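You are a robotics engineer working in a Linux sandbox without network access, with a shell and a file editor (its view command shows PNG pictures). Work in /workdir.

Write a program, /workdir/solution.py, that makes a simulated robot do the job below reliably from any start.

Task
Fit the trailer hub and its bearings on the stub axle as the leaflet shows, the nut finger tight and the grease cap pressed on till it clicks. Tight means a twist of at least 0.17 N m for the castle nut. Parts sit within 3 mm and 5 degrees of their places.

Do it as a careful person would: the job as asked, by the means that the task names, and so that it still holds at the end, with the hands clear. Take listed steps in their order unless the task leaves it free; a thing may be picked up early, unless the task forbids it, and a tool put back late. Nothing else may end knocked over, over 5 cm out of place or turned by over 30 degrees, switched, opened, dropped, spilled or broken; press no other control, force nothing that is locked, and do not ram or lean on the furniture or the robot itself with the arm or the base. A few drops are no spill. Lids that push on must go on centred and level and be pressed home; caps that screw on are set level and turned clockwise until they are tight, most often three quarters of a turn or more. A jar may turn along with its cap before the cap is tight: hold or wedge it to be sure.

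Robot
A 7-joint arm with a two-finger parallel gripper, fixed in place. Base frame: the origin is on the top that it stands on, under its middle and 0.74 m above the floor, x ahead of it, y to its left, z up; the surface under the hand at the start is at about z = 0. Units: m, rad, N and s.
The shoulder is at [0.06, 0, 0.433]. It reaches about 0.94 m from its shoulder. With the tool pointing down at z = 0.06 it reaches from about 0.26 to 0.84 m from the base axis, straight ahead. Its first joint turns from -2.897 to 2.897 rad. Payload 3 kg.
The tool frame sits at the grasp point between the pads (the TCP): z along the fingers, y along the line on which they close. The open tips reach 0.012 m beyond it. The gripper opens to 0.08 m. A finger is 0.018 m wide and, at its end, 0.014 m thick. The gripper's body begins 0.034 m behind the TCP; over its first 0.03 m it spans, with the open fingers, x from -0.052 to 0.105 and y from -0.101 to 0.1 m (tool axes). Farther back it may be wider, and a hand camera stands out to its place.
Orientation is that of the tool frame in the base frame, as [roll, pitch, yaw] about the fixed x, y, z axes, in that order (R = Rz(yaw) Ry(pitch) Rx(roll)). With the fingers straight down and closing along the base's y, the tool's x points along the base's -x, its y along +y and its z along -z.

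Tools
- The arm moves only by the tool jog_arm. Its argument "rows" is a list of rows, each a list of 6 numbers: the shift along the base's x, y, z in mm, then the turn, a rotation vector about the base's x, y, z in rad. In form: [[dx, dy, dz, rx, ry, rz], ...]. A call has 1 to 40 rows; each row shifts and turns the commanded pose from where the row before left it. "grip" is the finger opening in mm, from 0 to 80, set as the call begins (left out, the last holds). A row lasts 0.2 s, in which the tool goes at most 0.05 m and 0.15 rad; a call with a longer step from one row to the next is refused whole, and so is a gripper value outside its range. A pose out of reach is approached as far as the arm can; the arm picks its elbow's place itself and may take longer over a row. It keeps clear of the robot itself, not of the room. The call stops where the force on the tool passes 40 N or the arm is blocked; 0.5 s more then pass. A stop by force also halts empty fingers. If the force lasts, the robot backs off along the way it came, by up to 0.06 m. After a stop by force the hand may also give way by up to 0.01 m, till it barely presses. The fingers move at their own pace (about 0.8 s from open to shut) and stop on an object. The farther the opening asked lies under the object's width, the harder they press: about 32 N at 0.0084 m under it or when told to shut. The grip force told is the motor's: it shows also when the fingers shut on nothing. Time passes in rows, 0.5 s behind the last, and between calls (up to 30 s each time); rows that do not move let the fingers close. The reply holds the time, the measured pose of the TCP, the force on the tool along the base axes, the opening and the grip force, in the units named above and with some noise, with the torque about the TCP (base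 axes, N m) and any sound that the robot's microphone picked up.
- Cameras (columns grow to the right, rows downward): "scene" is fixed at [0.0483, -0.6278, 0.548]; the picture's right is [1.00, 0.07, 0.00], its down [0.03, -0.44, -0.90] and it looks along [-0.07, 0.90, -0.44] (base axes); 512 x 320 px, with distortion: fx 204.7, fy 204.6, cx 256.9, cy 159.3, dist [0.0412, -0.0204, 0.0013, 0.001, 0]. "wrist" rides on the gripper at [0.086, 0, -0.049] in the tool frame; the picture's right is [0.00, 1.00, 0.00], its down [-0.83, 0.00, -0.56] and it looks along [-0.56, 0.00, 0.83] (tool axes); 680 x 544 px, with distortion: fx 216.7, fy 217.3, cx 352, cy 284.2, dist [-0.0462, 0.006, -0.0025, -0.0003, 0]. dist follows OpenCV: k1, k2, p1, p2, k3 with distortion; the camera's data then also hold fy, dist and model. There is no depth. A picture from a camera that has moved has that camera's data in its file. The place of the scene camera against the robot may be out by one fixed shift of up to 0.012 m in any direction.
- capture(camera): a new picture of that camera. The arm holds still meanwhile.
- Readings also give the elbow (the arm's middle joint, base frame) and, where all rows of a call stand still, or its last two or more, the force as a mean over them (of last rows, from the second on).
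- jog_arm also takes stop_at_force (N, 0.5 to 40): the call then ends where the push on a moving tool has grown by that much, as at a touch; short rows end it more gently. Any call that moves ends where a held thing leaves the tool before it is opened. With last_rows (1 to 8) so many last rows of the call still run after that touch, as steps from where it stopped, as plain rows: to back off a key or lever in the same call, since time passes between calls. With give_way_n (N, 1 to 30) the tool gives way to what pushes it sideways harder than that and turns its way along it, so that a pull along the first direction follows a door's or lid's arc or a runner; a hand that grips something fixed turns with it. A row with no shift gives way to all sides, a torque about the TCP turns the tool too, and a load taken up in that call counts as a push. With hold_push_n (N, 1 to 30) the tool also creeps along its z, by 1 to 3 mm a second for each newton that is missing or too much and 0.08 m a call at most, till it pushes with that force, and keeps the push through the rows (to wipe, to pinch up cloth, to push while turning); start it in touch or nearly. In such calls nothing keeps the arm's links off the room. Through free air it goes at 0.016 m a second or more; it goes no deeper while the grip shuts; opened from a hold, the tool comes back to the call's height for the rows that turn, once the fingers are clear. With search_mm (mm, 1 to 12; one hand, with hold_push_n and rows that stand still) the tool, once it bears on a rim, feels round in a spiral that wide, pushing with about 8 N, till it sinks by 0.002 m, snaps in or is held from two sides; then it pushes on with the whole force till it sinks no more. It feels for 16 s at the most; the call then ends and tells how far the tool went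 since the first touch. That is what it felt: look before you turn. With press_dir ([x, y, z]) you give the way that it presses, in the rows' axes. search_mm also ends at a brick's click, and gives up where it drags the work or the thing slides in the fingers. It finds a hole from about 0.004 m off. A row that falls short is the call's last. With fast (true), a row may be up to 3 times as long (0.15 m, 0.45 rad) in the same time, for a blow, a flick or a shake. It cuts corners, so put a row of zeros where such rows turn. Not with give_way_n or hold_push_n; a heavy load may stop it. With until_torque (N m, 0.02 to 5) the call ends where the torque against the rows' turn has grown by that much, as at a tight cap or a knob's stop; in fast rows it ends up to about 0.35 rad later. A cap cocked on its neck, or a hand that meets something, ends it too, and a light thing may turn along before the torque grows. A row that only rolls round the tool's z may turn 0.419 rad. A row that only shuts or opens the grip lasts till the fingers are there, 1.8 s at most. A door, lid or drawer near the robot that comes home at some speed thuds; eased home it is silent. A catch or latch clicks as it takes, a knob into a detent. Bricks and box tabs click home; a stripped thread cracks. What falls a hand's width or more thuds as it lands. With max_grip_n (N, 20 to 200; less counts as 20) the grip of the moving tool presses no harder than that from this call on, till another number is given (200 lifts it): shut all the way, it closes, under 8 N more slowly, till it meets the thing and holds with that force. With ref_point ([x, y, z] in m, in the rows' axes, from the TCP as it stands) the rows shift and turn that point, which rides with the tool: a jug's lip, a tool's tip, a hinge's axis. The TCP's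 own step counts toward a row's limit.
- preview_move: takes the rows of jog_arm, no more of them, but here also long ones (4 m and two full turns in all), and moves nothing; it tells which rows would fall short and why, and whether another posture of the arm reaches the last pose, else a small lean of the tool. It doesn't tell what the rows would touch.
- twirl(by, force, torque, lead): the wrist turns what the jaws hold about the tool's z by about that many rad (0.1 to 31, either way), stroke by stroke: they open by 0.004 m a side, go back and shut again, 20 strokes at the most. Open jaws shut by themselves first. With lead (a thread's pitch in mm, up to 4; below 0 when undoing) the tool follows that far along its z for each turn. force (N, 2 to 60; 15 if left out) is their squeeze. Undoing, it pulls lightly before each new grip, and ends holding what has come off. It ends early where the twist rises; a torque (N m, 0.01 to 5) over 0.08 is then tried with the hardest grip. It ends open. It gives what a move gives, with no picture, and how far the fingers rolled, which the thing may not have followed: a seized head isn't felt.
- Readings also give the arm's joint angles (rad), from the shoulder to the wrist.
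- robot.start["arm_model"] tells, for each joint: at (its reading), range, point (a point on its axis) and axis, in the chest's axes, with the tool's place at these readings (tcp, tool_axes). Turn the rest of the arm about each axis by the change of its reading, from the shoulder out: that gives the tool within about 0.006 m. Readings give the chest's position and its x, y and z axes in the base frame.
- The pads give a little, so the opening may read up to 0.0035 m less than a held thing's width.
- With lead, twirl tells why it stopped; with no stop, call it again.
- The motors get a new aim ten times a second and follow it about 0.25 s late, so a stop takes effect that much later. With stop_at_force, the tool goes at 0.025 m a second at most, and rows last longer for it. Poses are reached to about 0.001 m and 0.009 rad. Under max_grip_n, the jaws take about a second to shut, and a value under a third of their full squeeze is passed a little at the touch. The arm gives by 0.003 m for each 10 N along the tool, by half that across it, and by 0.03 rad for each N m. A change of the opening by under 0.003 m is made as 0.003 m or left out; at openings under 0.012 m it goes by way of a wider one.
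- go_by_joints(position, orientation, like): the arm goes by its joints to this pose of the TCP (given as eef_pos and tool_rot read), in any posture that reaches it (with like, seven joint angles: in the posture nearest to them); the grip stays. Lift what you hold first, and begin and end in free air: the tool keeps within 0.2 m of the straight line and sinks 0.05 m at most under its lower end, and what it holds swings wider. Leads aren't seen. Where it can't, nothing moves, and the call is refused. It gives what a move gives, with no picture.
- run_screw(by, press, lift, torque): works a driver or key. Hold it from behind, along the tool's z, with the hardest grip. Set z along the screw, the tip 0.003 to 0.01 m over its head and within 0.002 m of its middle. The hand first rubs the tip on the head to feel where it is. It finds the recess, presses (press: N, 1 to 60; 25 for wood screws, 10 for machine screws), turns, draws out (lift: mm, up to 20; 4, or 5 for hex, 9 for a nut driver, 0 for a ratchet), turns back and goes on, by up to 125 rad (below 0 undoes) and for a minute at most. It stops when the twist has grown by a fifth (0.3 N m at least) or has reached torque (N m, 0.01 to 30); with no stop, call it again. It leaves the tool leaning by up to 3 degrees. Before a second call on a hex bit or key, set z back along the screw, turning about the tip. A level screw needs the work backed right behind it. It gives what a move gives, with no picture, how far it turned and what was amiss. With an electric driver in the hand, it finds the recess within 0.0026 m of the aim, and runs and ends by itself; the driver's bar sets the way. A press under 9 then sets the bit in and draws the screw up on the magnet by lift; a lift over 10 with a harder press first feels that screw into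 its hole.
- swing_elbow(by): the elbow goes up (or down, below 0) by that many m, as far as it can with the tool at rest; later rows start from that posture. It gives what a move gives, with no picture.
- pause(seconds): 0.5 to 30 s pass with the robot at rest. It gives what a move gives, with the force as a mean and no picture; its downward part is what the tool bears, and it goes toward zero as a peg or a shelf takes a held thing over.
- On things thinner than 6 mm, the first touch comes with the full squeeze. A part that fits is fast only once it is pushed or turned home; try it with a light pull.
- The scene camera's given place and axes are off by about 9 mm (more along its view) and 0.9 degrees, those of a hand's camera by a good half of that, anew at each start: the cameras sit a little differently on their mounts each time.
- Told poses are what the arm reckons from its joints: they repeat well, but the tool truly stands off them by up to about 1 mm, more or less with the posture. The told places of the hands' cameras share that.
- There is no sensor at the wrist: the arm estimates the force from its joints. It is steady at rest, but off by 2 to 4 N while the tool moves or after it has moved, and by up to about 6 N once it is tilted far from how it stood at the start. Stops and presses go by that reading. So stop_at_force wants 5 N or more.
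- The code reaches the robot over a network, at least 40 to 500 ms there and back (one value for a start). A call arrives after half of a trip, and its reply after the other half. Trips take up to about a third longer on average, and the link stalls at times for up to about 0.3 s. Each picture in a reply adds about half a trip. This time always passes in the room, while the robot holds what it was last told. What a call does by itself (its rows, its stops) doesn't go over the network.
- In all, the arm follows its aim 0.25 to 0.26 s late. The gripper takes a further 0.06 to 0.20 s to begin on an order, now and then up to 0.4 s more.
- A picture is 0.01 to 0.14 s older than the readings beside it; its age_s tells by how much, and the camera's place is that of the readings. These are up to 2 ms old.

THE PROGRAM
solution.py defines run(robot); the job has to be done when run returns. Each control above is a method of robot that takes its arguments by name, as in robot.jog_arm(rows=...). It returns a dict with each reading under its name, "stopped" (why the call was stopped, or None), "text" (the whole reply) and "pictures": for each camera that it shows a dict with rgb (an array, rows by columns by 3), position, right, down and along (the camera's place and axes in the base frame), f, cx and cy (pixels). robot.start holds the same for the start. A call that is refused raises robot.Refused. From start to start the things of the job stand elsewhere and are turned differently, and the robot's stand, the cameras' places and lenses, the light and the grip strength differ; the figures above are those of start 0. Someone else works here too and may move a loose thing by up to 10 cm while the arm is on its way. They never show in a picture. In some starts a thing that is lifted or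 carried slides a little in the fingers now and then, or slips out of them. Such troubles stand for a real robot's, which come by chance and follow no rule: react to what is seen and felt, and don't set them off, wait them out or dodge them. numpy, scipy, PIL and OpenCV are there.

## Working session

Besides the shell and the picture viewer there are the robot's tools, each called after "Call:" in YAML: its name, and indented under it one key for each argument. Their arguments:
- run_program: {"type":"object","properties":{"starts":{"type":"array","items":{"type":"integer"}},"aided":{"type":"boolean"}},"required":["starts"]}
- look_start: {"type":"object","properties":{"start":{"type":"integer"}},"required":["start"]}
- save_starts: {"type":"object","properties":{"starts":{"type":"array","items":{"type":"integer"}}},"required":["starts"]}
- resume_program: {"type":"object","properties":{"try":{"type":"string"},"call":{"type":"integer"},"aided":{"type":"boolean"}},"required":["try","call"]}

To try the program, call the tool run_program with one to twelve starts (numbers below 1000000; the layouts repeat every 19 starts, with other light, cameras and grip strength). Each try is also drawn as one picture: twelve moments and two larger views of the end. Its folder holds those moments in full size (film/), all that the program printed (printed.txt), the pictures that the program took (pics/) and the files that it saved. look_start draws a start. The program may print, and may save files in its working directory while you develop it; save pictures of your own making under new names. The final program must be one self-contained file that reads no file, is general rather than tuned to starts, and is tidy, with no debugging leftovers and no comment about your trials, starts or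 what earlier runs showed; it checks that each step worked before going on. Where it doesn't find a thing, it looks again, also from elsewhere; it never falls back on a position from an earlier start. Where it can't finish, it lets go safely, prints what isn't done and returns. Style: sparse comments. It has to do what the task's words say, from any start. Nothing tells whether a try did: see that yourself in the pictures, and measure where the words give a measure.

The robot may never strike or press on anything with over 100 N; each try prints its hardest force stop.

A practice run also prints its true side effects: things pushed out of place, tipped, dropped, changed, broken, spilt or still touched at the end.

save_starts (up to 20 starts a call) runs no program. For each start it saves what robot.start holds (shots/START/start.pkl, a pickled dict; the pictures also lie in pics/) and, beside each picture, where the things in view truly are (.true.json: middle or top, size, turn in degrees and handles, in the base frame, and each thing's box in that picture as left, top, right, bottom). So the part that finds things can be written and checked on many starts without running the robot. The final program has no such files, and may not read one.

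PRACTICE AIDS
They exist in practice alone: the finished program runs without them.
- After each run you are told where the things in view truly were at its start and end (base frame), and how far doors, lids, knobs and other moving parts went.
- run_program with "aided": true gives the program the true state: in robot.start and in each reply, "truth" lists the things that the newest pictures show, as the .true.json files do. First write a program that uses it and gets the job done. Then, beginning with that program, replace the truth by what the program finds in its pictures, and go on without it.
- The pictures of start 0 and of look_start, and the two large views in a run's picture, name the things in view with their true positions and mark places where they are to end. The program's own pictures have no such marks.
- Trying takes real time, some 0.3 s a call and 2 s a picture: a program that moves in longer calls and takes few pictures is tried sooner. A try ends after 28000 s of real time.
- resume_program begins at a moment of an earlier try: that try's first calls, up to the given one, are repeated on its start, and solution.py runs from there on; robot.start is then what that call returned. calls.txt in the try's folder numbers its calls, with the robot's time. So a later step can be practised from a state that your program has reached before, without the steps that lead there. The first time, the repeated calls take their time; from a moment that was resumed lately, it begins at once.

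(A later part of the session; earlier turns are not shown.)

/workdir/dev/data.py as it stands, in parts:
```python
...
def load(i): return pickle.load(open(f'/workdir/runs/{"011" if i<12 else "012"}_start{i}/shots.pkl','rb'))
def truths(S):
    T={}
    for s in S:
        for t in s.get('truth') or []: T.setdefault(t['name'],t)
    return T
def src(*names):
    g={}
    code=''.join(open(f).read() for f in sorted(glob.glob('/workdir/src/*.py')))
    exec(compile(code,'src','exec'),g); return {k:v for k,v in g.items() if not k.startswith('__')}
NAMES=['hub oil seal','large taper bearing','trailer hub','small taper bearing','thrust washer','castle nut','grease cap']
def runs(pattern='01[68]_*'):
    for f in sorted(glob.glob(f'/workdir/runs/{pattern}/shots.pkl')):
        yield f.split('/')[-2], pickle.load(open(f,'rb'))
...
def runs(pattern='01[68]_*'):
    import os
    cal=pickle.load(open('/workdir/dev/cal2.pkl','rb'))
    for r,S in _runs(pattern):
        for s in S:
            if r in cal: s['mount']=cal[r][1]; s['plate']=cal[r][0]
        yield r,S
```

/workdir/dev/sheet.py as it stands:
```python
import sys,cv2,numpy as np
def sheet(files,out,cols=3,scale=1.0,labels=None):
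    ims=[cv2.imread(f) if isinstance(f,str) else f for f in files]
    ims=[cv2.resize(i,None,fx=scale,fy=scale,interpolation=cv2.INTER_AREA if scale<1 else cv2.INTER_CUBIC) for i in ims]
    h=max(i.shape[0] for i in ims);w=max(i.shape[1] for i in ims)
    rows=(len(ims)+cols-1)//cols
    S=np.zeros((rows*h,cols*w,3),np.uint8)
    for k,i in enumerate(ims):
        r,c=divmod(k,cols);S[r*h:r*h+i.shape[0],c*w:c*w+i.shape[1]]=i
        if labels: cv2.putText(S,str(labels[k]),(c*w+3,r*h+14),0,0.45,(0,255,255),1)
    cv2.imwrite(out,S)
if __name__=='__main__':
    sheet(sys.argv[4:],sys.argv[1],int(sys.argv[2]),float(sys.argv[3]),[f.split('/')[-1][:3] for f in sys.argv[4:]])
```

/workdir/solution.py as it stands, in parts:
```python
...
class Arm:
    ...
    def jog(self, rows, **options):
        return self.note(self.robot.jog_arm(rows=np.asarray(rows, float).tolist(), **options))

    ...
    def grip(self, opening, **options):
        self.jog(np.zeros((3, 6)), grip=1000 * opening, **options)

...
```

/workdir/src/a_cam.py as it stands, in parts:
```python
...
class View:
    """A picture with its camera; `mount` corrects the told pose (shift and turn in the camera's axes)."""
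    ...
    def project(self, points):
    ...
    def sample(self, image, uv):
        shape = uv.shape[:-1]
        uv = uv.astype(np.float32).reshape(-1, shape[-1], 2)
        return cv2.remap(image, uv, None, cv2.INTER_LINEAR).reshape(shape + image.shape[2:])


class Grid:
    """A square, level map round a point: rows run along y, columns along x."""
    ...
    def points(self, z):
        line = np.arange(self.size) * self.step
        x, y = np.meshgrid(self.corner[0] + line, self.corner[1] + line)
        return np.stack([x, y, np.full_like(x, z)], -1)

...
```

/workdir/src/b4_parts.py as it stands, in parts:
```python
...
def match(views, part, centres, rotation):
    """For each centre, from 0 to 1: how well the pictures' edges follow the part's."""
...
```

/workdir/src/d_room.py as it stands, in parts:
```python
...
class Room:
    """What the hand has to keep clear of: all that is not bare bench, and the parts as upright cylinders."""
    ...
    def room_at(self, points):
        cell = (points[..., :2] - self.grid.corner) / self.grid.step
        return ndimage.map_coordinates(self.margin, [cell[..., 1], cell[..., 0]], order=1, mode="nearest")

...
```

View /workdir/pics/a.png

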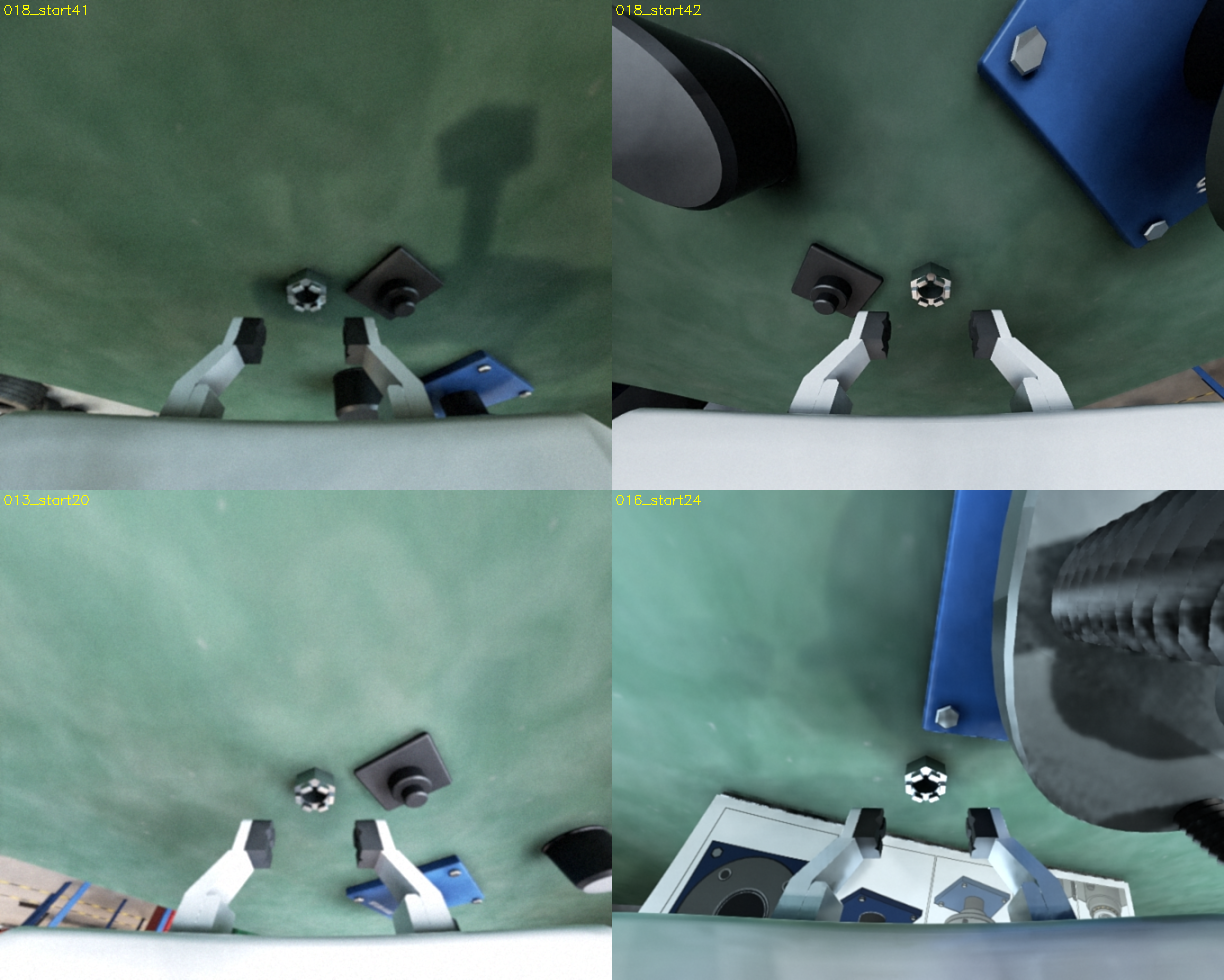

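```bash
cd /workdir
cat > dev/t_survey.py <<'E'
import sys,time; sys.path.insert(0,'/workdir/dev')
from data import *
globals().update(src())
P=dict(zip(NAMES,PARTS))
cal=pickle.load(open('/workdir/dev/cal.pkl','rb'))
def sets():
    for r,S in runs('01[368]_*'): yield r,S[:4],S[0]['plate'],S[0]['mount']
for r,S,plate,mount in sets():
    V=[View(s,mount) for s in S]; T=truths(S); t0=time.time()
    room=Room(plate,V); G=Grid(plate,0.44,0.002); line=r[4:]
    pts=G.points(0.004); bare=np.max([v.sample(v.bench,v.project(pts)) for v in V],0)
    for n in NAMES:
        part=P[n]; base=0.016 if part is WASHER else 0
        k=int(part.radius*1.6/G.step)|1; fill=1-cv2.blur(bare,(k,k))
        ok=(fill>0.25)&(room.room_at(pts)>(0 if part is not HUB else -0.07))&(np.linalg.norm(pts[...,:2]-plate[:2],axis=-1)>0.07)
        C=G.points(base+part.height/2)[ok]
        if part is HUB: pass
        m=np.concatenate([match(V,part,c,np.eye(3)) for c in np.array_split(C,len(C)//2000+1)])
        d=np.linalg.norm(C[:,:2]-T[n]['centre'][:2],axis=1); own=m[d<0.006].max() if (d<0.006).any() else -1
        o=np.where(d>0.02,m,-1).argmax(); who=min(T,key=lambda q:np.linalg.norm(C[o,:2]-T[q]['centre'][:2])); dd=np.linalg.norm(C[o,:2]-T[who]['centre'][:2])
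        line+=' |%.2f %.2f %s'%(own,m[o],who.split()[-1 if 'taper' not in who else 0][:3] if dd<0.03 else '???')
    print(line,'%.0fs'%(time.time()-t0))
E
python3 dev/t_survey.py
```

```text
start20 |0.81 0.68 lar |0.87 0.71 sea |0.55 0.26 ??? |0.81 0.81 was |1.07 0.63 sea |0.36 0.40 was |0.89 0.42 was 13s
start5 |0.85 0.62 lar |0.83 0.75 sea |0.54 0.24 ??? |0.89 0.82 was |1.05 0.74 sma |0.57 0.40 sea |0.94 0.45 sea 16s
start24 |0.86 0.60 was |0.87 0.75 sea |0.60 0.22 ??? |0.94 0.83 was |1.14 0.66 sma |0.64 0.40 sea |0.92 0.45 sea 18s
start26 |0.83 0.61 was |0.85 0.67 sea |0.56 0.21 ??? |0.89 0.71 sea |0.94 0.76 sma |0.42 0.39 was |0.93 0.38 hub 24s
start37 |0.89 0.62 sma |0.80 0.75 sea |0.65 0.24 ??? |1.00 0.81 was |1.07 0.81 sma |0.42 0.39 sea |0.85 0.49 was 17s
start38 |0.88 0.65 lar |0.89 0.74 sea |0.59 0.23 ??? |1.02 0.79 was |1.09 0.76 sma |0.58 0.41 lar |0.81 0.46 sea 16s
start40 |0.86 0.61 lar |0.88 0.72 sea |0.54 0.25 ??? |0.85 0.82 was |1.11 0.72 sma |0.60 0.40 sea |0.93 0.44 was 14s
start41 |0.83 0.64 lar |0.84 0.75 sea |0.54 0.20 ??? |0.98 0.83 was |1.06 0.78 sma |0.50 0.39 sea |0.82 0.42 was 22s
start42 |0.93 0.60 lar |0.84 0.79 sea |0.64 0.16 ??? |1.04 0.78 was |1.13 0.74 sma |0.61 0.38 was |0.92 0.45 sea 22s
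start44 |0.91 0.55 lar |0.81 0.72 sea |0.49 0.16 ??? |1.02 0.72 was |1.03 0.73 sma |0.42 0.38 sea |0.68 0.39 sea 18s
start46 |0.88 0.68 lar |0.85 0.77 sea |0.53 0.31 ??? |1.04 0.79 was |1.07 0.82 sma |0.43 0.41 was |0.88 0.53 sma 15s
start47 |0.91 0.65 sma |0.93 0.79 sea |0.64 0.20 hub |1.08 0.81 was |1.16 0.77 sma |0.60 0.41 was |0.94 0.49 sma 16s
start48 |0.85 0.62 lar |0.88 0.76 sea |0.54 0.22 ??? |0.86 0.78 was |1.14 0.78 sma |0.51 0.38 was |0.85 0.55 sea 16s
start49 |0.84 0.61 lar |0.84 0.72 sea |0.57 0.16 ??? |0.90 0.75 was |1.06 0.77 sma |0.32 0.38 was |0.83 0.64 sea 14s
start50 |0.87 0.59 lar |0.74 0.71 sea |0.62 0.24 ??? |1.02 0.70 was |1.02 0.75 sma |0.43 0.37 sma |0.79 0.50 sea 13s
start51 |0.84 0.63 lar |0.90 0.72 sea |0.61 0.21 ??? |0.97 0.80 was |1.09 0.69 sma |0.38 0.37 was |0.89 0.51 sea 19s
start52 |0.91 0.59 was |0.91 0.79 sea |0.61 0.15 hub |0.95 0.78 was |1.12 0.66 sma |0.43 0.39 was |0.93 0.47 sea 19s
```

```bash
cd /workdir
grep -l "press castle nut 0.0036" runs/018*/log.txt; f=$(grep -l "press castle nut 0.0036" runs/018*/log.txt); grep -B8 -A1 "press castle nut" $f | cut -c1-120; grep -h twirl runs/018*/log.txt | awk '{print ($2=="None"?"-":"T"),$(NF-2),$(NF-1),$NF}' | tr '\n' ';'; grep -n twirl runs/018_start50/calls.txt
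```

```text
runs/018_start49/log.txt
plan castle nut 0 0.032 0.58 0.0
lifted ([-0.0, 0.0, 6.0], 0) 0.0234
over ([0.0, -0.0, 5.0], 0) 0.0234
  q [ 1.4  0.3 -0.2  2.7  0.4  0.1 -1.1]
lowered False 0.0089 [0.2, -0.8, -0.8] [-0.07, 0.05, 0.1]
twirl None 19.199 7 0.1192
twirl the twist at the wrist rose to the torqu 4.869 4 0.118
placed ([0.105, 0.12], 0) 0.0374
press castle nut 0.0036 [0.5, -1.6, 6.9] False
pressed ([0.105, 0.12], 0) 0.0146
- 17.453 7 0.1186;- 15.708 6 0.1149;T 4.084 4 0.1142;- 19.024 7 0.1198;- 9.338 7 0.1162;T 8.011 5 0.1144;- 21.118 7 0.1236;- 15.708 6 0.1206;T 0.559 2 0.1205;- 19.548 7 0.1237;- 15.708 6 0.1199;T 2.356 3 0.1188;- 17.453 7 0.1194;- 15.708 6 0.1167;T 4.538 4 0.1151;- 18.85 7 0.1194;- 15.708 6 0.1149;T 4.992 4 0.1145;- 17.628 7 0.1211;- 15.708 6 0.1178;T 4.084 4 0.1161;- 19.199 7 0.1167;- 15.708 6 0.1149;T 2.356 3 0.114;- 19.199 7 0.1192;T 4.869 4 0.118;- 20.071 7 0.1196;- 15.708 6 0.1163;T 1.92 3 0.1156;- 21.118 7 0.1176;- 15.708 6 0.1146;T 0.541 2 0.1148;- 21.118 7 0.1185;- 15.533 6 0.1143;T 0.716 2 0.1143;180:180 350.9 s twirl
181:181 411.3 s twirl
182:182 435.9 s twirl
```

```bash
cd /workdir; cat > dev/e9.py <<'E'

def run(robot):
    arm = Arm(robot); print(robot.start['text'][-420:])
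    def nut():
        r = robot.capture(camera='wrist')
        return [(t['yaw'], t['foot_top_z']) for t in r['truth'] if 'nut' in t['name']]
    print(nut(), round(np.degrees(arm.yaw), 1), arm.reply['torque'])
    arm.grip(0, max_grip_n=200); print(nut(), arm.width, arm.reply['torque'], arm.reply['gripper_force'])
    for k in range(14):
        r = arm.jog([[0, 0, 0, 0, 0, -0.006]] + [[0] * 6] * 4); print(nut(), round(np.degrees(arm.yaw), 2), r['torque'][2], arm.width, r.get('heard'))
    arm.grip(0.04)
E
cat src/*.py dev/e9.py > solution.py
```

```text
(no output)
```

Call:
resume_program:
  try: "018_start50"
  call: 182
  aided: true

```text
start 50: the program ran to its end; ended at 474 s after 32 calls; force stops 0; side effects: none; picture: runs/021_start50/film.png
truly, at the start (base frame, m): hub oil seal middle [0.689, 0.19, 0.005], turned -42.0 degrees; large taper bearing middle [0.615, 0.094, 0.008], turned 54.0 degrees; trailer hub middle [0.393, 0.308, 0.03], turned -51.0 degrees; small taper bearing middle [0.575, 0.342, 0.007], turned -76.0 degrees; thrust washer middle [0.706, 0.281, 0.018], turned -135.0 degrees; castle nut middle [0.557, 0.056, 0.008], turned -145.0 degrees; grease cap middle [0.427, 0.08, 0.018], turned 109.0 degrees
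truly, at the end (base frame, m): trailer hub middle [0.52, 0.187, 0.065], turned -52.0 degrees; small taper bearing middle [0.52, 0.187, 0.091], turned -79.0 degrees; thrust washer middle [0.52, 0.187, 0.1], turned -137.0 degrees; castle nut middle [0.52, 0.187, 0.109], turned -159.0 degrees; grease cap middle [0.427, 0.08, 0.018], turned 109.0 degrees; hub leaflet middle [0.709, -0.052, 0.133], turned -134.0 degrees

wrist_force: [-0.1, 1.6, 0.2]
mean force: [-0.12, 1.61, 0.17]
torque: [-0.1, -0.09, 0.05]
grip_width: 0.0377
gripper_force: 0.1
joint angles: [0.443, 0.506, -0.044, 2.356, 0.112, 0.286, 0.377]
elbow: [0.265, 0.0939, 0.669]
chest position: [-0.0001, -0.0, 0.4331]
chest axes: [[1.0, 0.0, 0.0], [0.0, 1.0, 0.0], [0.0, 0.0, 1.0]]
fingers rolled: 1.92
strokes: 3
stopped: the twist at the wrist rose to the torque asked for
[(-155.0, [0.102, 0.117])] -4.5 [-0.1, -0.09, 0.05]
[(-155.0, [0.102, 0.117])] 0.0235 [-0.1, -0.08, 0.06] 23.1
[(-155.0, [0.102, 0.117])] -4.91 0.15 0.0235 None
[(-155.0, [0.102, 0.117])] -4.91 0.06 0.0235 None
[(-155.0, [0.102, 0.117])] -5.31 0.12 0.0235 None
[(-156.0, [0.102, 0.117])] -5.59 0.12 0.0235 None
[(-156.0, [0.102, 0.117])] -5.99 0.14 0.0235 None
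[(-156.0, [0.102, 0.117])] -6.28 0.1 0.0235 None
[(-157.0, [0.102, 0.117])] -6.68 0.11 0.0235 None
[(-157.0, [0.102, 0.117])] -6.97 0.14 0.0235 None
[(-157.0, [0.102, 0.117])] -7.37 0.2 0.0235 None
[(-158.0, [0.102, 0.117])] -7.71 0.16 0.0235 None
[(-158.0, [0.102, 0.117])] -8.11 0.12 0.0235 None
[(-158.0, [0.102, 0.117])] -8.4 0.18 0.0235 None
[(-159.0, [0.102, 0.117])] -8.69 0.14 0.0235 None
[(-159.0, [0.102, 0.117])] -9.09 0.14 0.0235 None
```

```bash
cd /workdir && wc -l src/*.py dev/*.py && cat src/a_cam.py src/b1_axle.py
```

```text
   95 src/a_cam.py
  103 src/b1_axle.py
   13 src/b2_bench.py
   11 src/b3_edges.py
   75 src/b4_parts.py
  116 src/c_arm.py
   58 src/d_room.py
  152 dev/aided1.py
  167 dev/aided2.py
   35 dev/collect1.py
   29 dev/data.py
   19 dev/e1.py
   26 dev/e2.py
   21 dev/e3.py
   19 dev/e4.py
   32 dev/e5.py
   32 dev/e6.py
   13 dev/e7.py
   17 dev/e8.py
   11 dev/e9.py
   22 dev/geo.py
   28 dev/hough.py
   15 dev/kin.py
   49 dev/lib0.py
    9 dev/m1.py
   32 dev/m2.py
   16 dev/plate0.py
    9 dev/recal.py
   13 dev/sheet.py
   13 dev/t_cal.py
   24 dev/t_cal2.py
   20 dev/t_err.py
   22 dev/t_match.py
   22 dev/t_survey.py
   13 dev/t_v.py
 1351 total
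"""Fits the trailer hub on its stub axle: seal, bearing, hub, bearing, washer, nut, cap."""
from functools import cached_property

import cv2
import numpy as np
from scipy import ndimage
from scipy.optimize import least_squares
from scipy.spatial.transform import Rotation

UP = np.array([0.0, 0.0, 1.0])
SHOULDER = np.array([0.06, 0.0])


class Trouble(Exception):
    """A step that cannot be finished."""


def turn(vector):
    return Rotation.from_rotvec(vector).as_matrix()


def flat(angle):
    return np.array([np.cos(angle), np.sin(angle), 0.0])


def at(xy, z):
    return np.array([xy[0], xy[1], z])


def wrap(angle, period=2 * np.pi):
    return (angle + period / 2) % period - period / 2


class View:
    """A picture with its camera; `mount` corrects the told pose (shift and turn in the camera's axes)."""

    def __init__(self, picture, mount=np.zeros(6)):
        self.picture = picture
        self.rgb = picture["rgb"]
        u, _, v = np.linalg.svd(np.array([picture["right"], picture["down"], picture["along"]]))
        self.told = u @ v
        self.focal = np.array([picture["f"], picture.get("fy", picture["f"])])
        self.middle = np.array([picture["cx"], picture["cy"]])
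        self.dist = np.asarray(picture.get("dist", np.zeros(5)), float)
        self.remount(mount)

    def remount(self, mount):
        self.eye = self.picture["position"] + mount[:3] @ self.told
        self.axes = turn(mount[3:]) @ self.told

    @cached_property
    def edges(self):
        return edge_field(self.rgb, 0.7)

    @cached_property
    def bench(self):
        return bench_likeness(self.rgb)

    def project(self, points):
        q = (points - self.eye) @ self.axes.T
        depth = np.maximum(q[..., 2], 1e-4)
        x, y = q[..., 0] / depth, q[..., 1] / depth
        r2 = x * x + y * y
        k1, k2, p1, p2, k3 = self.dist
        gain = 1 + r2 * (k1 + r2 * (k2 + r2 * k3))
        uv = np.stack([x * gain + 2 * p1 * x * y + p2 * (r2 + 2 * x * x),
                       y * gain + p1 * (r2 + 2 * y * y) + 2 * p2 * x * y], -1) * self.focal + self.middle
        uv[r2 > 6] = -1000
        return uv

    def inside(self, uv):
        height, width = self.rgb.shape[:2]
        return (uv[..., 0] > 1) & (uv[..., 0] < width - 2) & (uv[..., 1] > 1) & (uv[..., 1] < height - 2)

    def sample(self, image, uv):
        shape = uv.shape[:-1]
        uv = uv.astype(np.float32).reshape(-1, shape[-1], 2)
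        return cv2.remap(image, uv, None, cv2.INTER_LINEAR).reshape(shape + image.shape[2:])


class Grid:
    """A square, level map round a point: rows run along y, columns along x."""

    def __init__(self, centre, half, step):
        self.step = step
        self.size = 2 * int(round(half / step)) + 1
        self.corner = np.asarray(centre[:2], float) - step * (self.size // 2)

    def points(self, z):
        line = np.arange(self.size) * self.step
        x, y = np.meshgrid(self.corner[0] + line, self.corner[1] + line)
        return np.stack([x, y, np.full_like(x, z)], -1)

    def place(self, column, row):
        return self.corner + self.step * np.array([column, row])


PLATE_HALF, PLATE_TOP = 0.065, 0.009
AXLE_TOP = 0.114


def find_plate(view):
    """Middle and turn of the axle's blue base plate, or None."""
    grid = Grid([0.3, 0.0], 0.9, 0.003)
    uv = view.project(grid.points(PLATE_TOP))
    red, green, blue = np.moveaxis(view.sample(view.rgb, uv).astype(np.float32) + 8, -1, 0)
    best = None
    for limit in (0.1, 0.2, 0.32):
        mask = (np.log(blue / green) > 0.6 * limit) & (np.log(blue / red) > 0.15 + limit) & view.inside(uv)
        mask = cv2.morphologyEx(mask.astype(np.uint8), cv2.MORPH_OPEN, np.ones((2, 2)))
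        for outline in cv2.findContours(mask, cv2.RETR_EXTERNAL, cv2.CHAIN_APPROX_SIMPLE)[0]:
            (column, row), sides, degrees = cv2.minAreaRect(outline)
            misfit = np.abs(np.array(sides) * grid.step - 2 * PLATE_HALF).max()
            if misfit > 0.025 or cv2.contourArea(cv2.convexHull(outline)) < 0.8 * sides[0] * sides[1]:
                continue
            angles = np.linspace(0, 2 * np.pi, 40)
            ring = np.rint(np.array([[row], [column]]) + 0.11 / grid.step * np.array([np.sin(angles), np.cos(angles)]))
            ring = tuple(np.clip(ring, 0, grid.size - 1).astype(int))
            if np.mean(green[ring] > 1.1 * red[ring]) > 0.4 and (best is None or misfit < best[0]):
                best = misfit, np.r_[grid.place(column, row), np.radians(degrees)]


def nearest_edges(view, image, points, outward, reach, signed=False):
    """Where the picture's strongest edge lies beside each point of an outline."""
    uv = view.project(points)
    along = view.project(points + 1e-4 * outward) - uv
    normal = along[:, ::-1] * [1, -1] / np.linalg.norm(along, axis=1, keepdims=True)
    offsets = np.arange(-reach - 1, reach + 1.01, 0.5)
    profile = view.sample(image, uv[:, None] + offsets[:, None] * normal[:, None])
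    slope = profile[:, 2:] - profile[:, :-2]
    slope = slope if signed else np.linalg.norm(slope, axis=-1)
    peak = slope[:, 1:-1].argmax(1) + 1
    before, top, after = (slope[np.arange(len(uv)), peak + k] for k in (-1, 0, 1))
    shift = offsets[peak + 1] + 0.25 * (before - after) / np.minimum(before - 2 * top + after, -1e-6)
    found = view.inside(uv) & (top >= np.maximum(before, after)) & (top > 0.3 * np.median(top))
    return uv + shift[:, None] * normal, normal, found


def plate_outline(plate, eye):
    """Points of the plate's top edges that stand against the bench, in the plate's frame, and their tangents."""
    points, tangents = [], []
    for side in np.arange(4) * np.pi / 2:
        if (eye - at(plate, 0)) @ flat(side + plate[2]) < PLATE_HALF - 0.003:
            tangent = flat(side + np.pi / 2)
            points += [PLATE_HALF * flat(side) + s * tangent + PLATE_TOP * UP for s in np.linspace(-0.055, 0.055, 24)]
            tangents += [tangent] * 24
    return np.array(points), np.array(tangents)


def axle_outline(plate, eye):
    """Points of the axle's silhouette, in the plate's frame, and their tangents."""
    offset = eye[:2] - plate[:2]
    facing = np.arctan2(offset[1], offset[0]) - plate[2]
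    points, tangents = [], []
    for radius, z, middle, half in AXLE_ARCS:
        for angle in facing + middle + np.linspace(-half, half, 16):
            points.append(radius * flat(angle) + z * UP)
            tangents.append(flat(angle + np.pi / 2))
    for radius, low, high in AXLE_SIDES:
        for side in (-1, 1):
            angle = facing + side * np.arccos(min(1, radius / np.linalg.norm(offset)))
            points += [radius * flat(angle) + z * UP for z in np.linspace(low, high, 6)]
            tangents += [UP] * 6
    return np.array(points), np.array(tangents)


AXLE_ARCS = [(0.022, PLATE_TOP, 0, 1.2), (0.0066, AXLE_TOP - 0.001, np.pi, 1.0)]
AXLE_SIDES = [(0.022, 0.015, 0.031), (0.0095, 0.075, 0.096)]


def calibrate(views, plate, mount):
    """Fits the plate's pose and the hand camera's mounting error to the outlines in all views."""
    state = np.r_[plate, mount]
    colours = [cv2.GaussianBlur(view.rgb.astype(np.float32), (0, 0), 0.7) for view in views]

    def placed(points, state):
        return points @ turn(state[2] * UP).T + at(state, 0)

    def misses(state):
        found = [state[3:6] / 0.004 * 0.3, state[6:] / 0.008 * 0.3]
        for view, points, targets, normals in marks:
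            view.remount(state[3:])
            found.append(((view.project(placed(points, state)) - targets) * normals).sum(1))
        return np.concatenate(found)

    for reach in (14, 7, 3, 2, 1.5):
        marks = []
        for view, colour in zip(views, colours):
            view.remount(state[3:])
            outlines = [(plate_outline, colour[..., 2] - colour[..., 1], True)] + [(axle_outline, colour, False)] * (reach < 4)
            for outline, image, signed in outlines:
                points, tangents = outline(state, view.eye)
                tangents = tangents @ turn(state[2] * UP).T
                targets, normals, found = nearest_edges(view, image, placed(points, state), tangents, reach, signed)
                marks.append((view, points[found], targets[found], normals[found]))
        state = least_squares(misses, state, loss="cauchy", f_scale=reach / 4, x_scale=0.001).x
    return state[:3], state[3:], np.median(np.abs(misses(state)))
```

```bash
cd /workdir && cat src/b2_bench.py src/b3_edges.py src/b4_parts.py src/c_arm.py src/d_room.py
```

```text
def bench_likeness(rgb):
    """Per pixel, from 0 to 1: how much it has the green of the bench top."""
    red, green, blue = np.moveaxis(np.log(cv2.GaussianBlur(rgb.astype(np.float32), (0, 0), 0.8) + 5), -1, 0)
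    tint = green - (red + blue) / 2
    sure = (green - red > 0.08) & (green - blue > -0.03) & (tint > 0.08)
    if sure.mean() < 0.01:
        return np.zeros(rgb.shape[:2], np.float32)
    likeness = np.minimum.reduce([(tint / np.median(tint[sure]) - 0.25) / 0.4,
                                  ((green - red) / np.median((green - red)[sure]) - 0.05) / 0.35,
                                  (green - blue - np.median((green - blue)[sure]) + 0.4) / 0.15])
    return np.clip(likeness, 0, 1).astype(np.float32)


def edge_field(rgb, blur):
    """Per pixel the doubled direction of the colour edge there, its length near 1 on a clear edge."""
    logs = np.log(cv2.GaussianBlur(rgb.astype(np.float32), (0, 0), blur) + 12)
    colour = logs @ np.array([[0.3, 1.6, 0.6], [0.5, -1.6, 0.6], [0.2, 0.0, -1.2]], np.float32)
    dx, dy = cv2.Sobel(colour, -1, 1, 0), cv2.Sobel(colour, -1, 0, 1)
    xx, yy, xy = (dx * dx).sum(-1), (dy * dy).sum(-1), (dx * dy).sum(-1)
    energy = xx + yy
    level = 0.6 * energy + 0.4 * cv2.GaussianBlur(energy, (0, 0), 2.5 * blur) + 4 * np.median(energy)
    return np.stack([xx - yy, 2 * xy], -1) / level[..., None]


# A shape is a table of edge points in mm: place, tangent, the two surfaces' normals, and 1 if it shows only in profile.
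def rim(radius, z, face, outer=True, middle=(0, 0), count=32):
    return [np.r_[at(middle, z) + radius * flat(a), flat(a + np.pi / 2), face * UP if face else flat(a),
                  flat(a) if outer else face * UP, 0] for a in np.arange(count) * 2 * np.pi / count]


def wall(low, high):
    """The profile of a round side between two (radius, z)."""
    slope = (high[0] - low[0]) / (high[1] - low[1])
    return [np.r_[radius * flat(a) + z * UP, slope * flat(a) + UP, flat(a - np.pi / 24) - slope * UP, flat(a + np.pi / 24) - slope * UP, 1]
            for a in np.arange(24) * np.pi / 12 for radius, z in np.linspace(low, high, 6)[1:-1]]


def nut_edges():
    edges = rim(7.4, 0, -1, False) + rim(7.4, 10.5, 1, False, count=12)
    for a in np.arange(6) * np.pi / 3:
        out, along = flat(a), flat(a + np.pi / 2)
        edges += [np.r_[12.1 * out + s * along + 0.5 * UP, along, -UP, out, 0] for s in np.linspace(-5, 5, 5)]
        edges += [np.r_[12.1 * out + s * along + 10.5 * UP, along, UP, UP, 0] for s in (-5.3, 5.3)]
        edges += [np.r_[12.0 * out + s * along + 15 * UP, along, UP, out, 0] for s in (-2.5, 0, 2.5)]
        edges += [np.r_[7.8 * out + s * along + 15 * UP, along, UP, UP, 0] for s in (-2, 2)]
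        edges += [np.r_[10 * out + s * along + 15 * UP, out, UP, UP, 0] for s in (-3.5, 3.5)]
        edges += [np.r_[13.9 * flat(a + np.pi / 6) + z * UP, UP, out, flat(a + np.pi / 3), 1] for z in (2, 5, 8)]
    return edges


class Part:
    """Sizes in m; `width` is between the jaws, `grasp` the TCP over its foot, `seat` its top when fitted."""

    def __init__(self, name, radius, height, width, grasp, seat, edges, period=None):
        self.name, self.radius, self.height, self.width, self.grasp, self.seat = name, radius, height, width, grasp, seat
        self.period = period
        self.edges = np.array(edges)
        self.edges[:, :3] = self.edges[:, :3] / 1000 - height / 2 * UP


SEAL = Part("oil seal", 0.024, 0.009, 0.048, 0.0132, 0.043,
            rim(24, 9, 1) + rim(15.3, 9, 1, False) + rim(19.3, 9, 1, False) + rim(24, 0.5, -1) + rim(15.3, 0, -1, False) + wall((24, 0), (24, 9)))
LARGE = Part("large bearing", 0.0225, 0.016, 0.0435, 0.0132, 0.060,
             rim(19.2, 16, 1, False) + rim(12.5, 15.7, 1, False) + rim(22, 1, -1) + rim(12.5, 0.3, -1, False) + wall((22.3, 1), (20.5, 15)))
HUB = Part("hub", 0.06, 0.06, 0.052, 0.052, 0.095,
           rim(22.8, 60, 1) + rim(19.6, 60, 1, False) + rim(26.1, 52, 0) + rim(60.2, 28, 1, count=64) + rim(26.1, 28.5, 0) + rim(60.2, 21, -1, False)
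           + [edge for x in (-35, 35) for y in (-35, 35) for edge in rim(5.7, 54, 1, middle=(x, y), count=12)], np.pi / 2)
SMALL = Part("small bearing", 0.019, 0.014, 0.037, 0.0145, 0.098,
             rim(18.3, 14, 1) + rim(9.9, 13.7, 1, False) + rim(17, 1.5, 0) + rim(15.7, 0, -1, False) + rim(9.9, 0.3, -1, False) + wall((17, 1), (18.7, 13)))
WASHER = Part("washer", 0.017, 0.004, 0.033, 0.010, 0.102,
              rim(17.1, 4, 1) + rim(8.3, 4, 1, False) + rim(17.1, 0, -1) + rim(8.3, 0, -1, False))
NUT = Part("castle nut", 0.014, 0.015, 0.024, 0.0132, 0.117, nut_edges(), np.pi / 3)
CAP = Part("grease cap", 0.026, 0.036, 0.051, 0.025, 0.123,
           rim(23.3, 36, 1, False) + rim(25.7, 33, 0) + rim(26.2, 0.5, -1) + rim(23, 0, -1, False) + wall((26, 0), (25.8, 33)))
PARTS = [SEAL, LARGE, HUB, SMALL, WASHER, NUT, CAP]


def showing(view, edges, centres, rotation):
    """For each centre, the edge points' places and which of them face the camera."""
    places = centres[:, None] + edges[:, :3] @ rotation.T
    first, second = (((view.eye - places) * (edges[:, k:k + 3] @ rotation.T)).sum(-1) > 0 for k in (6, 9))
    return places, np.where(edges[:, 12] > 0, first != second, first | second)


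def match(views, part, centres, rotation):
    """For each centre, from 0 to 1: how well the pictures' edges follow the part's."""
    total = weight = 0
    for view in views:
        edges = part.edges[showing(view, part.edges, centres[::len(centres) // 20 + 1], rotation)[1].any(0)]
        places, seen = showing(view, edges, centres, rotation)
        uv = view.project(places)
        du, dv = np.moveaxis(view.project(places + 1e-4 * edges[:, 3:6] @ rotation.T) - uv, -1, 0)
        field = view.sample(view.edges, uv)
        response = (field[..., 0] * (dv * dv - du * du) - 2 * field[..., 1] * du * dv) / (du * du + dv * dv + 1e-12)
        share = seen * view.inside(uv) / np.linalg.norm(view.eye - centres, axis=1, keepdims=True) ** 2
        total, weight = total + (response * share).sum(1), weight + share.sum(1)
    return total / (weight + 1e-9)


def attitude(yaw, lean=np.zeros(3)):
    """Fingers down with the camera looking along `yaw`, then leant by a level rotation vector."""
    return turn(lean) @ turn(yaw * UP) @ np.diag([-1.0, 1.0, -1.0])


def lean_toward(heading, angle):
    return angle * flat(heading - np.pi / 2)


def bearing_of(xy):
    return np.arctan2(xy[1] - SHOULDER[1], xy[0] - SHOULDER[0])


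def wrist_yaw(heading, xy):
    """The equal of `heading` that the last joint can take at `xy`, or None."""
    ahead = bearing_of(xy)
    offset = wrap(heading - ahead - 0.8)
    return ahead + 0.8 + offset if abs(offset) < 2.66 else None


def reach_margins(position, rotation):
    """How much nearer to the base, and how much farther out, the wrist could go from this pose."""
    outward, fingers = flat(bearing_of(position)), rotation[:, 2]
    across = outward - (outward @ fingers) * fingers
    wrist = position - 0.207 * fingers - 0.088 * across / np.linalg.norm(across) - at(SHOULDER, 0.433)
    nearest = np.sqrt(max(0.175 ** 2, 0.232 ** 2 - wrist[2] ** 2))
    return wrist @ outward - nearest, 0.7 - np.linalg.norm(wrist)


class Arm:
    def __init__(self, robot):
        self.robot = robot
        self.mount = np.zeros(6)
        self.sounds = []
        self.yaw = 0.0
        self.note(robot.start)

    def note(self, reply):
        self.reply = reply
        self.position = np.array(reply["eef_pos"], float)
        self.rotation = Rotation.from_euler("xyz", reply["tool_rot"]).as_matrix()
        self.width = reply["grip_width"]
        axis = np.cross(-UP, self.rotation[:, 2])
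        self.lean = axis / max(np.linalg.norm(axis), 1e-9) * np.arccos(np.clip(-self.rotation[2, 2], -1, 1))
        level = turn(-self.lean) @ self.rotation
        joints = reply["joint angles"]
        near = joints[0] - joints[6] if np.linalg.norm(self.lean) < 0.3 else self.yaw
        self.yaw = near + wrap(np.arctan2(-level[1, 0], -level[0, 0]) - near)
        if reply.get("heard"):
            self.sounds.append(str(reply["heard"]))
        return reply

    def jog(self, rows, **options):
        return self.note(self.robot.jog_arm(rows=np.asarray(rows, float).tolist(), **options))

    def rows(self, poses, step, swing=0.13):
        """Rows through poses given as (position, yaw, lean), bent round the zone where the wrist would flip."""
        rows, here = [], np.r_[self.position, self.yaw, self.lean]
        position, rotation = self.position, self.rotation
        for pose in poses:
            change = np.r_[pose] - here
            count = int(max(np.linalg.norm(change[:3]) / step, (abs(change[3]) + np.linalg.norm(change[4:])) / swing)) + 1
            for _ in range(count):
                here = here + change / count
                turned = attitude(here[3], here[4:])
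                shift = here[:3] - min(0, reach_margins(here[:3], turned)[0]) * flat(bearing_of(here)) - position
                shift *= min(1, 1.35 * step / max(np.linalg.norm(shift), 1e-9))
                rows.append(np.r_[1000 * shift, Rotation.from_matrix(turned @ rotation.T).as_rotvec()])
                position, rotation = position + shift, turned
        return rows

    def reaches(self, poses):
        rows = self.rows(poses, 0.12, 0.45)
        try:
            answer = self.robot.preview_move(rows=np.array(rows).tolist())
        except self.robot.Refused:
            return False
        return "would fall short" not in answer

    def go(self, position, yaw=None, lean=np.zeros(3), step=0.035, **options):
        """Moves in a straight line; tells whether the move ran through."""
        yaw = self.yaw if yaw is None else yaw
        rows = self.rows([(position, yaw, lean)], step)
        if "stop_at_force" not in options:
            rows.append(np.zeros(6))
        for first in range(0, len(rows), 40):
            self.yaw += (yaw - self.yaw) * min(1, 40 / (len(rows) - first))
            if self.jog(rows[first:first + 40], **options)["stopped"]:
                return False
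        return True

    def settle(self, position, yaw, lean=np.zeros(3)):
        """Moves to a pose and takes up what it lands beside it."""
        for _ in range(3):
            if not self.go(position, yaw, lean):
                return False
            if np.linalg.norm((self.position - position)[:2]) < 0.0005:
                break
        return True

    def unwind(self):
        """Brings the empty hand's arm back to its plain posture, elbow up, if it has left it."""
        joints = self.reply["joint angles"]
        if abs(joints[2]) > 0.9 or abs(joints[4]) > 1.2:
            ahead = bearing_of(self.position)
            self.go(at(self.position, 0.36), None, self.lean)
            self.note(self.robot.go_by_joints(position=(at(SHOULDER, 0.38) + 0.38 * flat(ahead)).tolist(),
                                              orientation=[0.0, np.pi, ahead + 0.8], like=[ahead, -0.4, 0, 2.6, 0, 0.9, -0.8]))

    def grip(self, opening, **options):
        self.jog(np.zeros((3, 6)), grip=1000 * opening, **options)

    def look(self):
        return View(self.robot.capture(camera="wrist")["pictures"]["wrist"], self.mount)


def block(x, y, z):
    """Points that fill a box, about a centimetre apart."""
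    lines = [np.linspace(low, high, int(abs(high - low) / 0.011) + 2) for low, high in (x, y, z)]
    return np.stack(np.meshgrid(*lines), -1).reshape(-1, 3)


BODY = np.vstack([block((-0.028, 0.028), (-0.103, 0.103), (-0.1, -0.034)),
                  block((-0.053, -0.028), (-0.022, 0.022), (-0.08, -0.034)),
                  block((0.03, 0.112), (-0.02, 0.02), (-0.08, -0.034)),
                  block((-0.048, 0.048), (-0.048, 0.048), (-0.29, -0.11))[::3]])


def hand_points(opening):
    half = opening / 2
    finger = np.vstack([block((-0.009, 0.009), (half, half + 0.014), (-0.008, 0.012)),
                        block((-0.011, 0.011), (half + 0.005, half + 0.03), (-0.034, -0.012))])
    return np.vstack([BODY, finger, finger * [1, -1, 1]])


class Room:
    """What the hand has to keep clear of: all that is not bare bench, and the parts as upright cylinders."""

    def __init__(self, plate, views):
        self.axle = axle = plate[:2]
        self.plate_turn = plate[2]
        self.grid = Grid(axle, 0.6, 0.004)
        points = self.grid.points(0.0)
        bare = np.max([view.sample(bench_likeness(view.rgb), view.project(points)) for view in views], 0) > 0.5
        bare |= np.linalg.norm(points[..., :2] - axle, axis=-1) < 0.1
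        self.covered = ndimage.binary_opening(~bare, iterations=4)
        self.parts = {}
        self.hub_fitted = False
        self.free(axle, 0.0)

    def free(self, xy, radius):
        """Takes a loose part's outline off the map of fixed things."""
        self.covered &= np.linalg.norm(self.grid.points(0.0)[..., :2] - xy, axis=-1) > radius
        labels, count = ndimage.label(self.covered)
        large = np.r_[False, np.bincount(labels.ravel())[1:] * self.grid.step ** 2 > 0.007][labels]
        self.margin = (ndimage.distance_transform_edt(~large) - ndimage.distance_transform_edt(large)) * self.grid.step

    def room_at(self, points):
        cell = (points[..., :2] - self.grid.corner) / self.grid.step
        return ndimage.map_coordinates(self.margin, [cell[..., 1], cell[..., 0]], order=1, mode="nearest")

    def clearance(self, points, but=None, axle=True):
        cylinders = [(seen.xy, part.radius, seen.top) for part, seen in self.parts.items() if part is not but]
        if axle:
            cylinders += [(self.axle, 0.026, 0.125)] + [(self.axle, 0.061, 0.09)] * self.hub_fitted
        gaps = [self.room_at(points) + 0.3 * points[:, 2]]
        for xy, radius, top in cylinders:
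            gaps.append(np.maximum(np.linalg.norm(points[:, :2] - xy, axis=1) - radius, points[:, 2] - top))
        if axle:
            local = (points - at(self.axle, 0)) @ turn(self.plate_turn * UP)
            gaps.append(np.maximum(np.abs(local[:, :2]).max(1) - PLATE_HALF, points[:, 2] - 0.015))
        return np.min(gaps)
```

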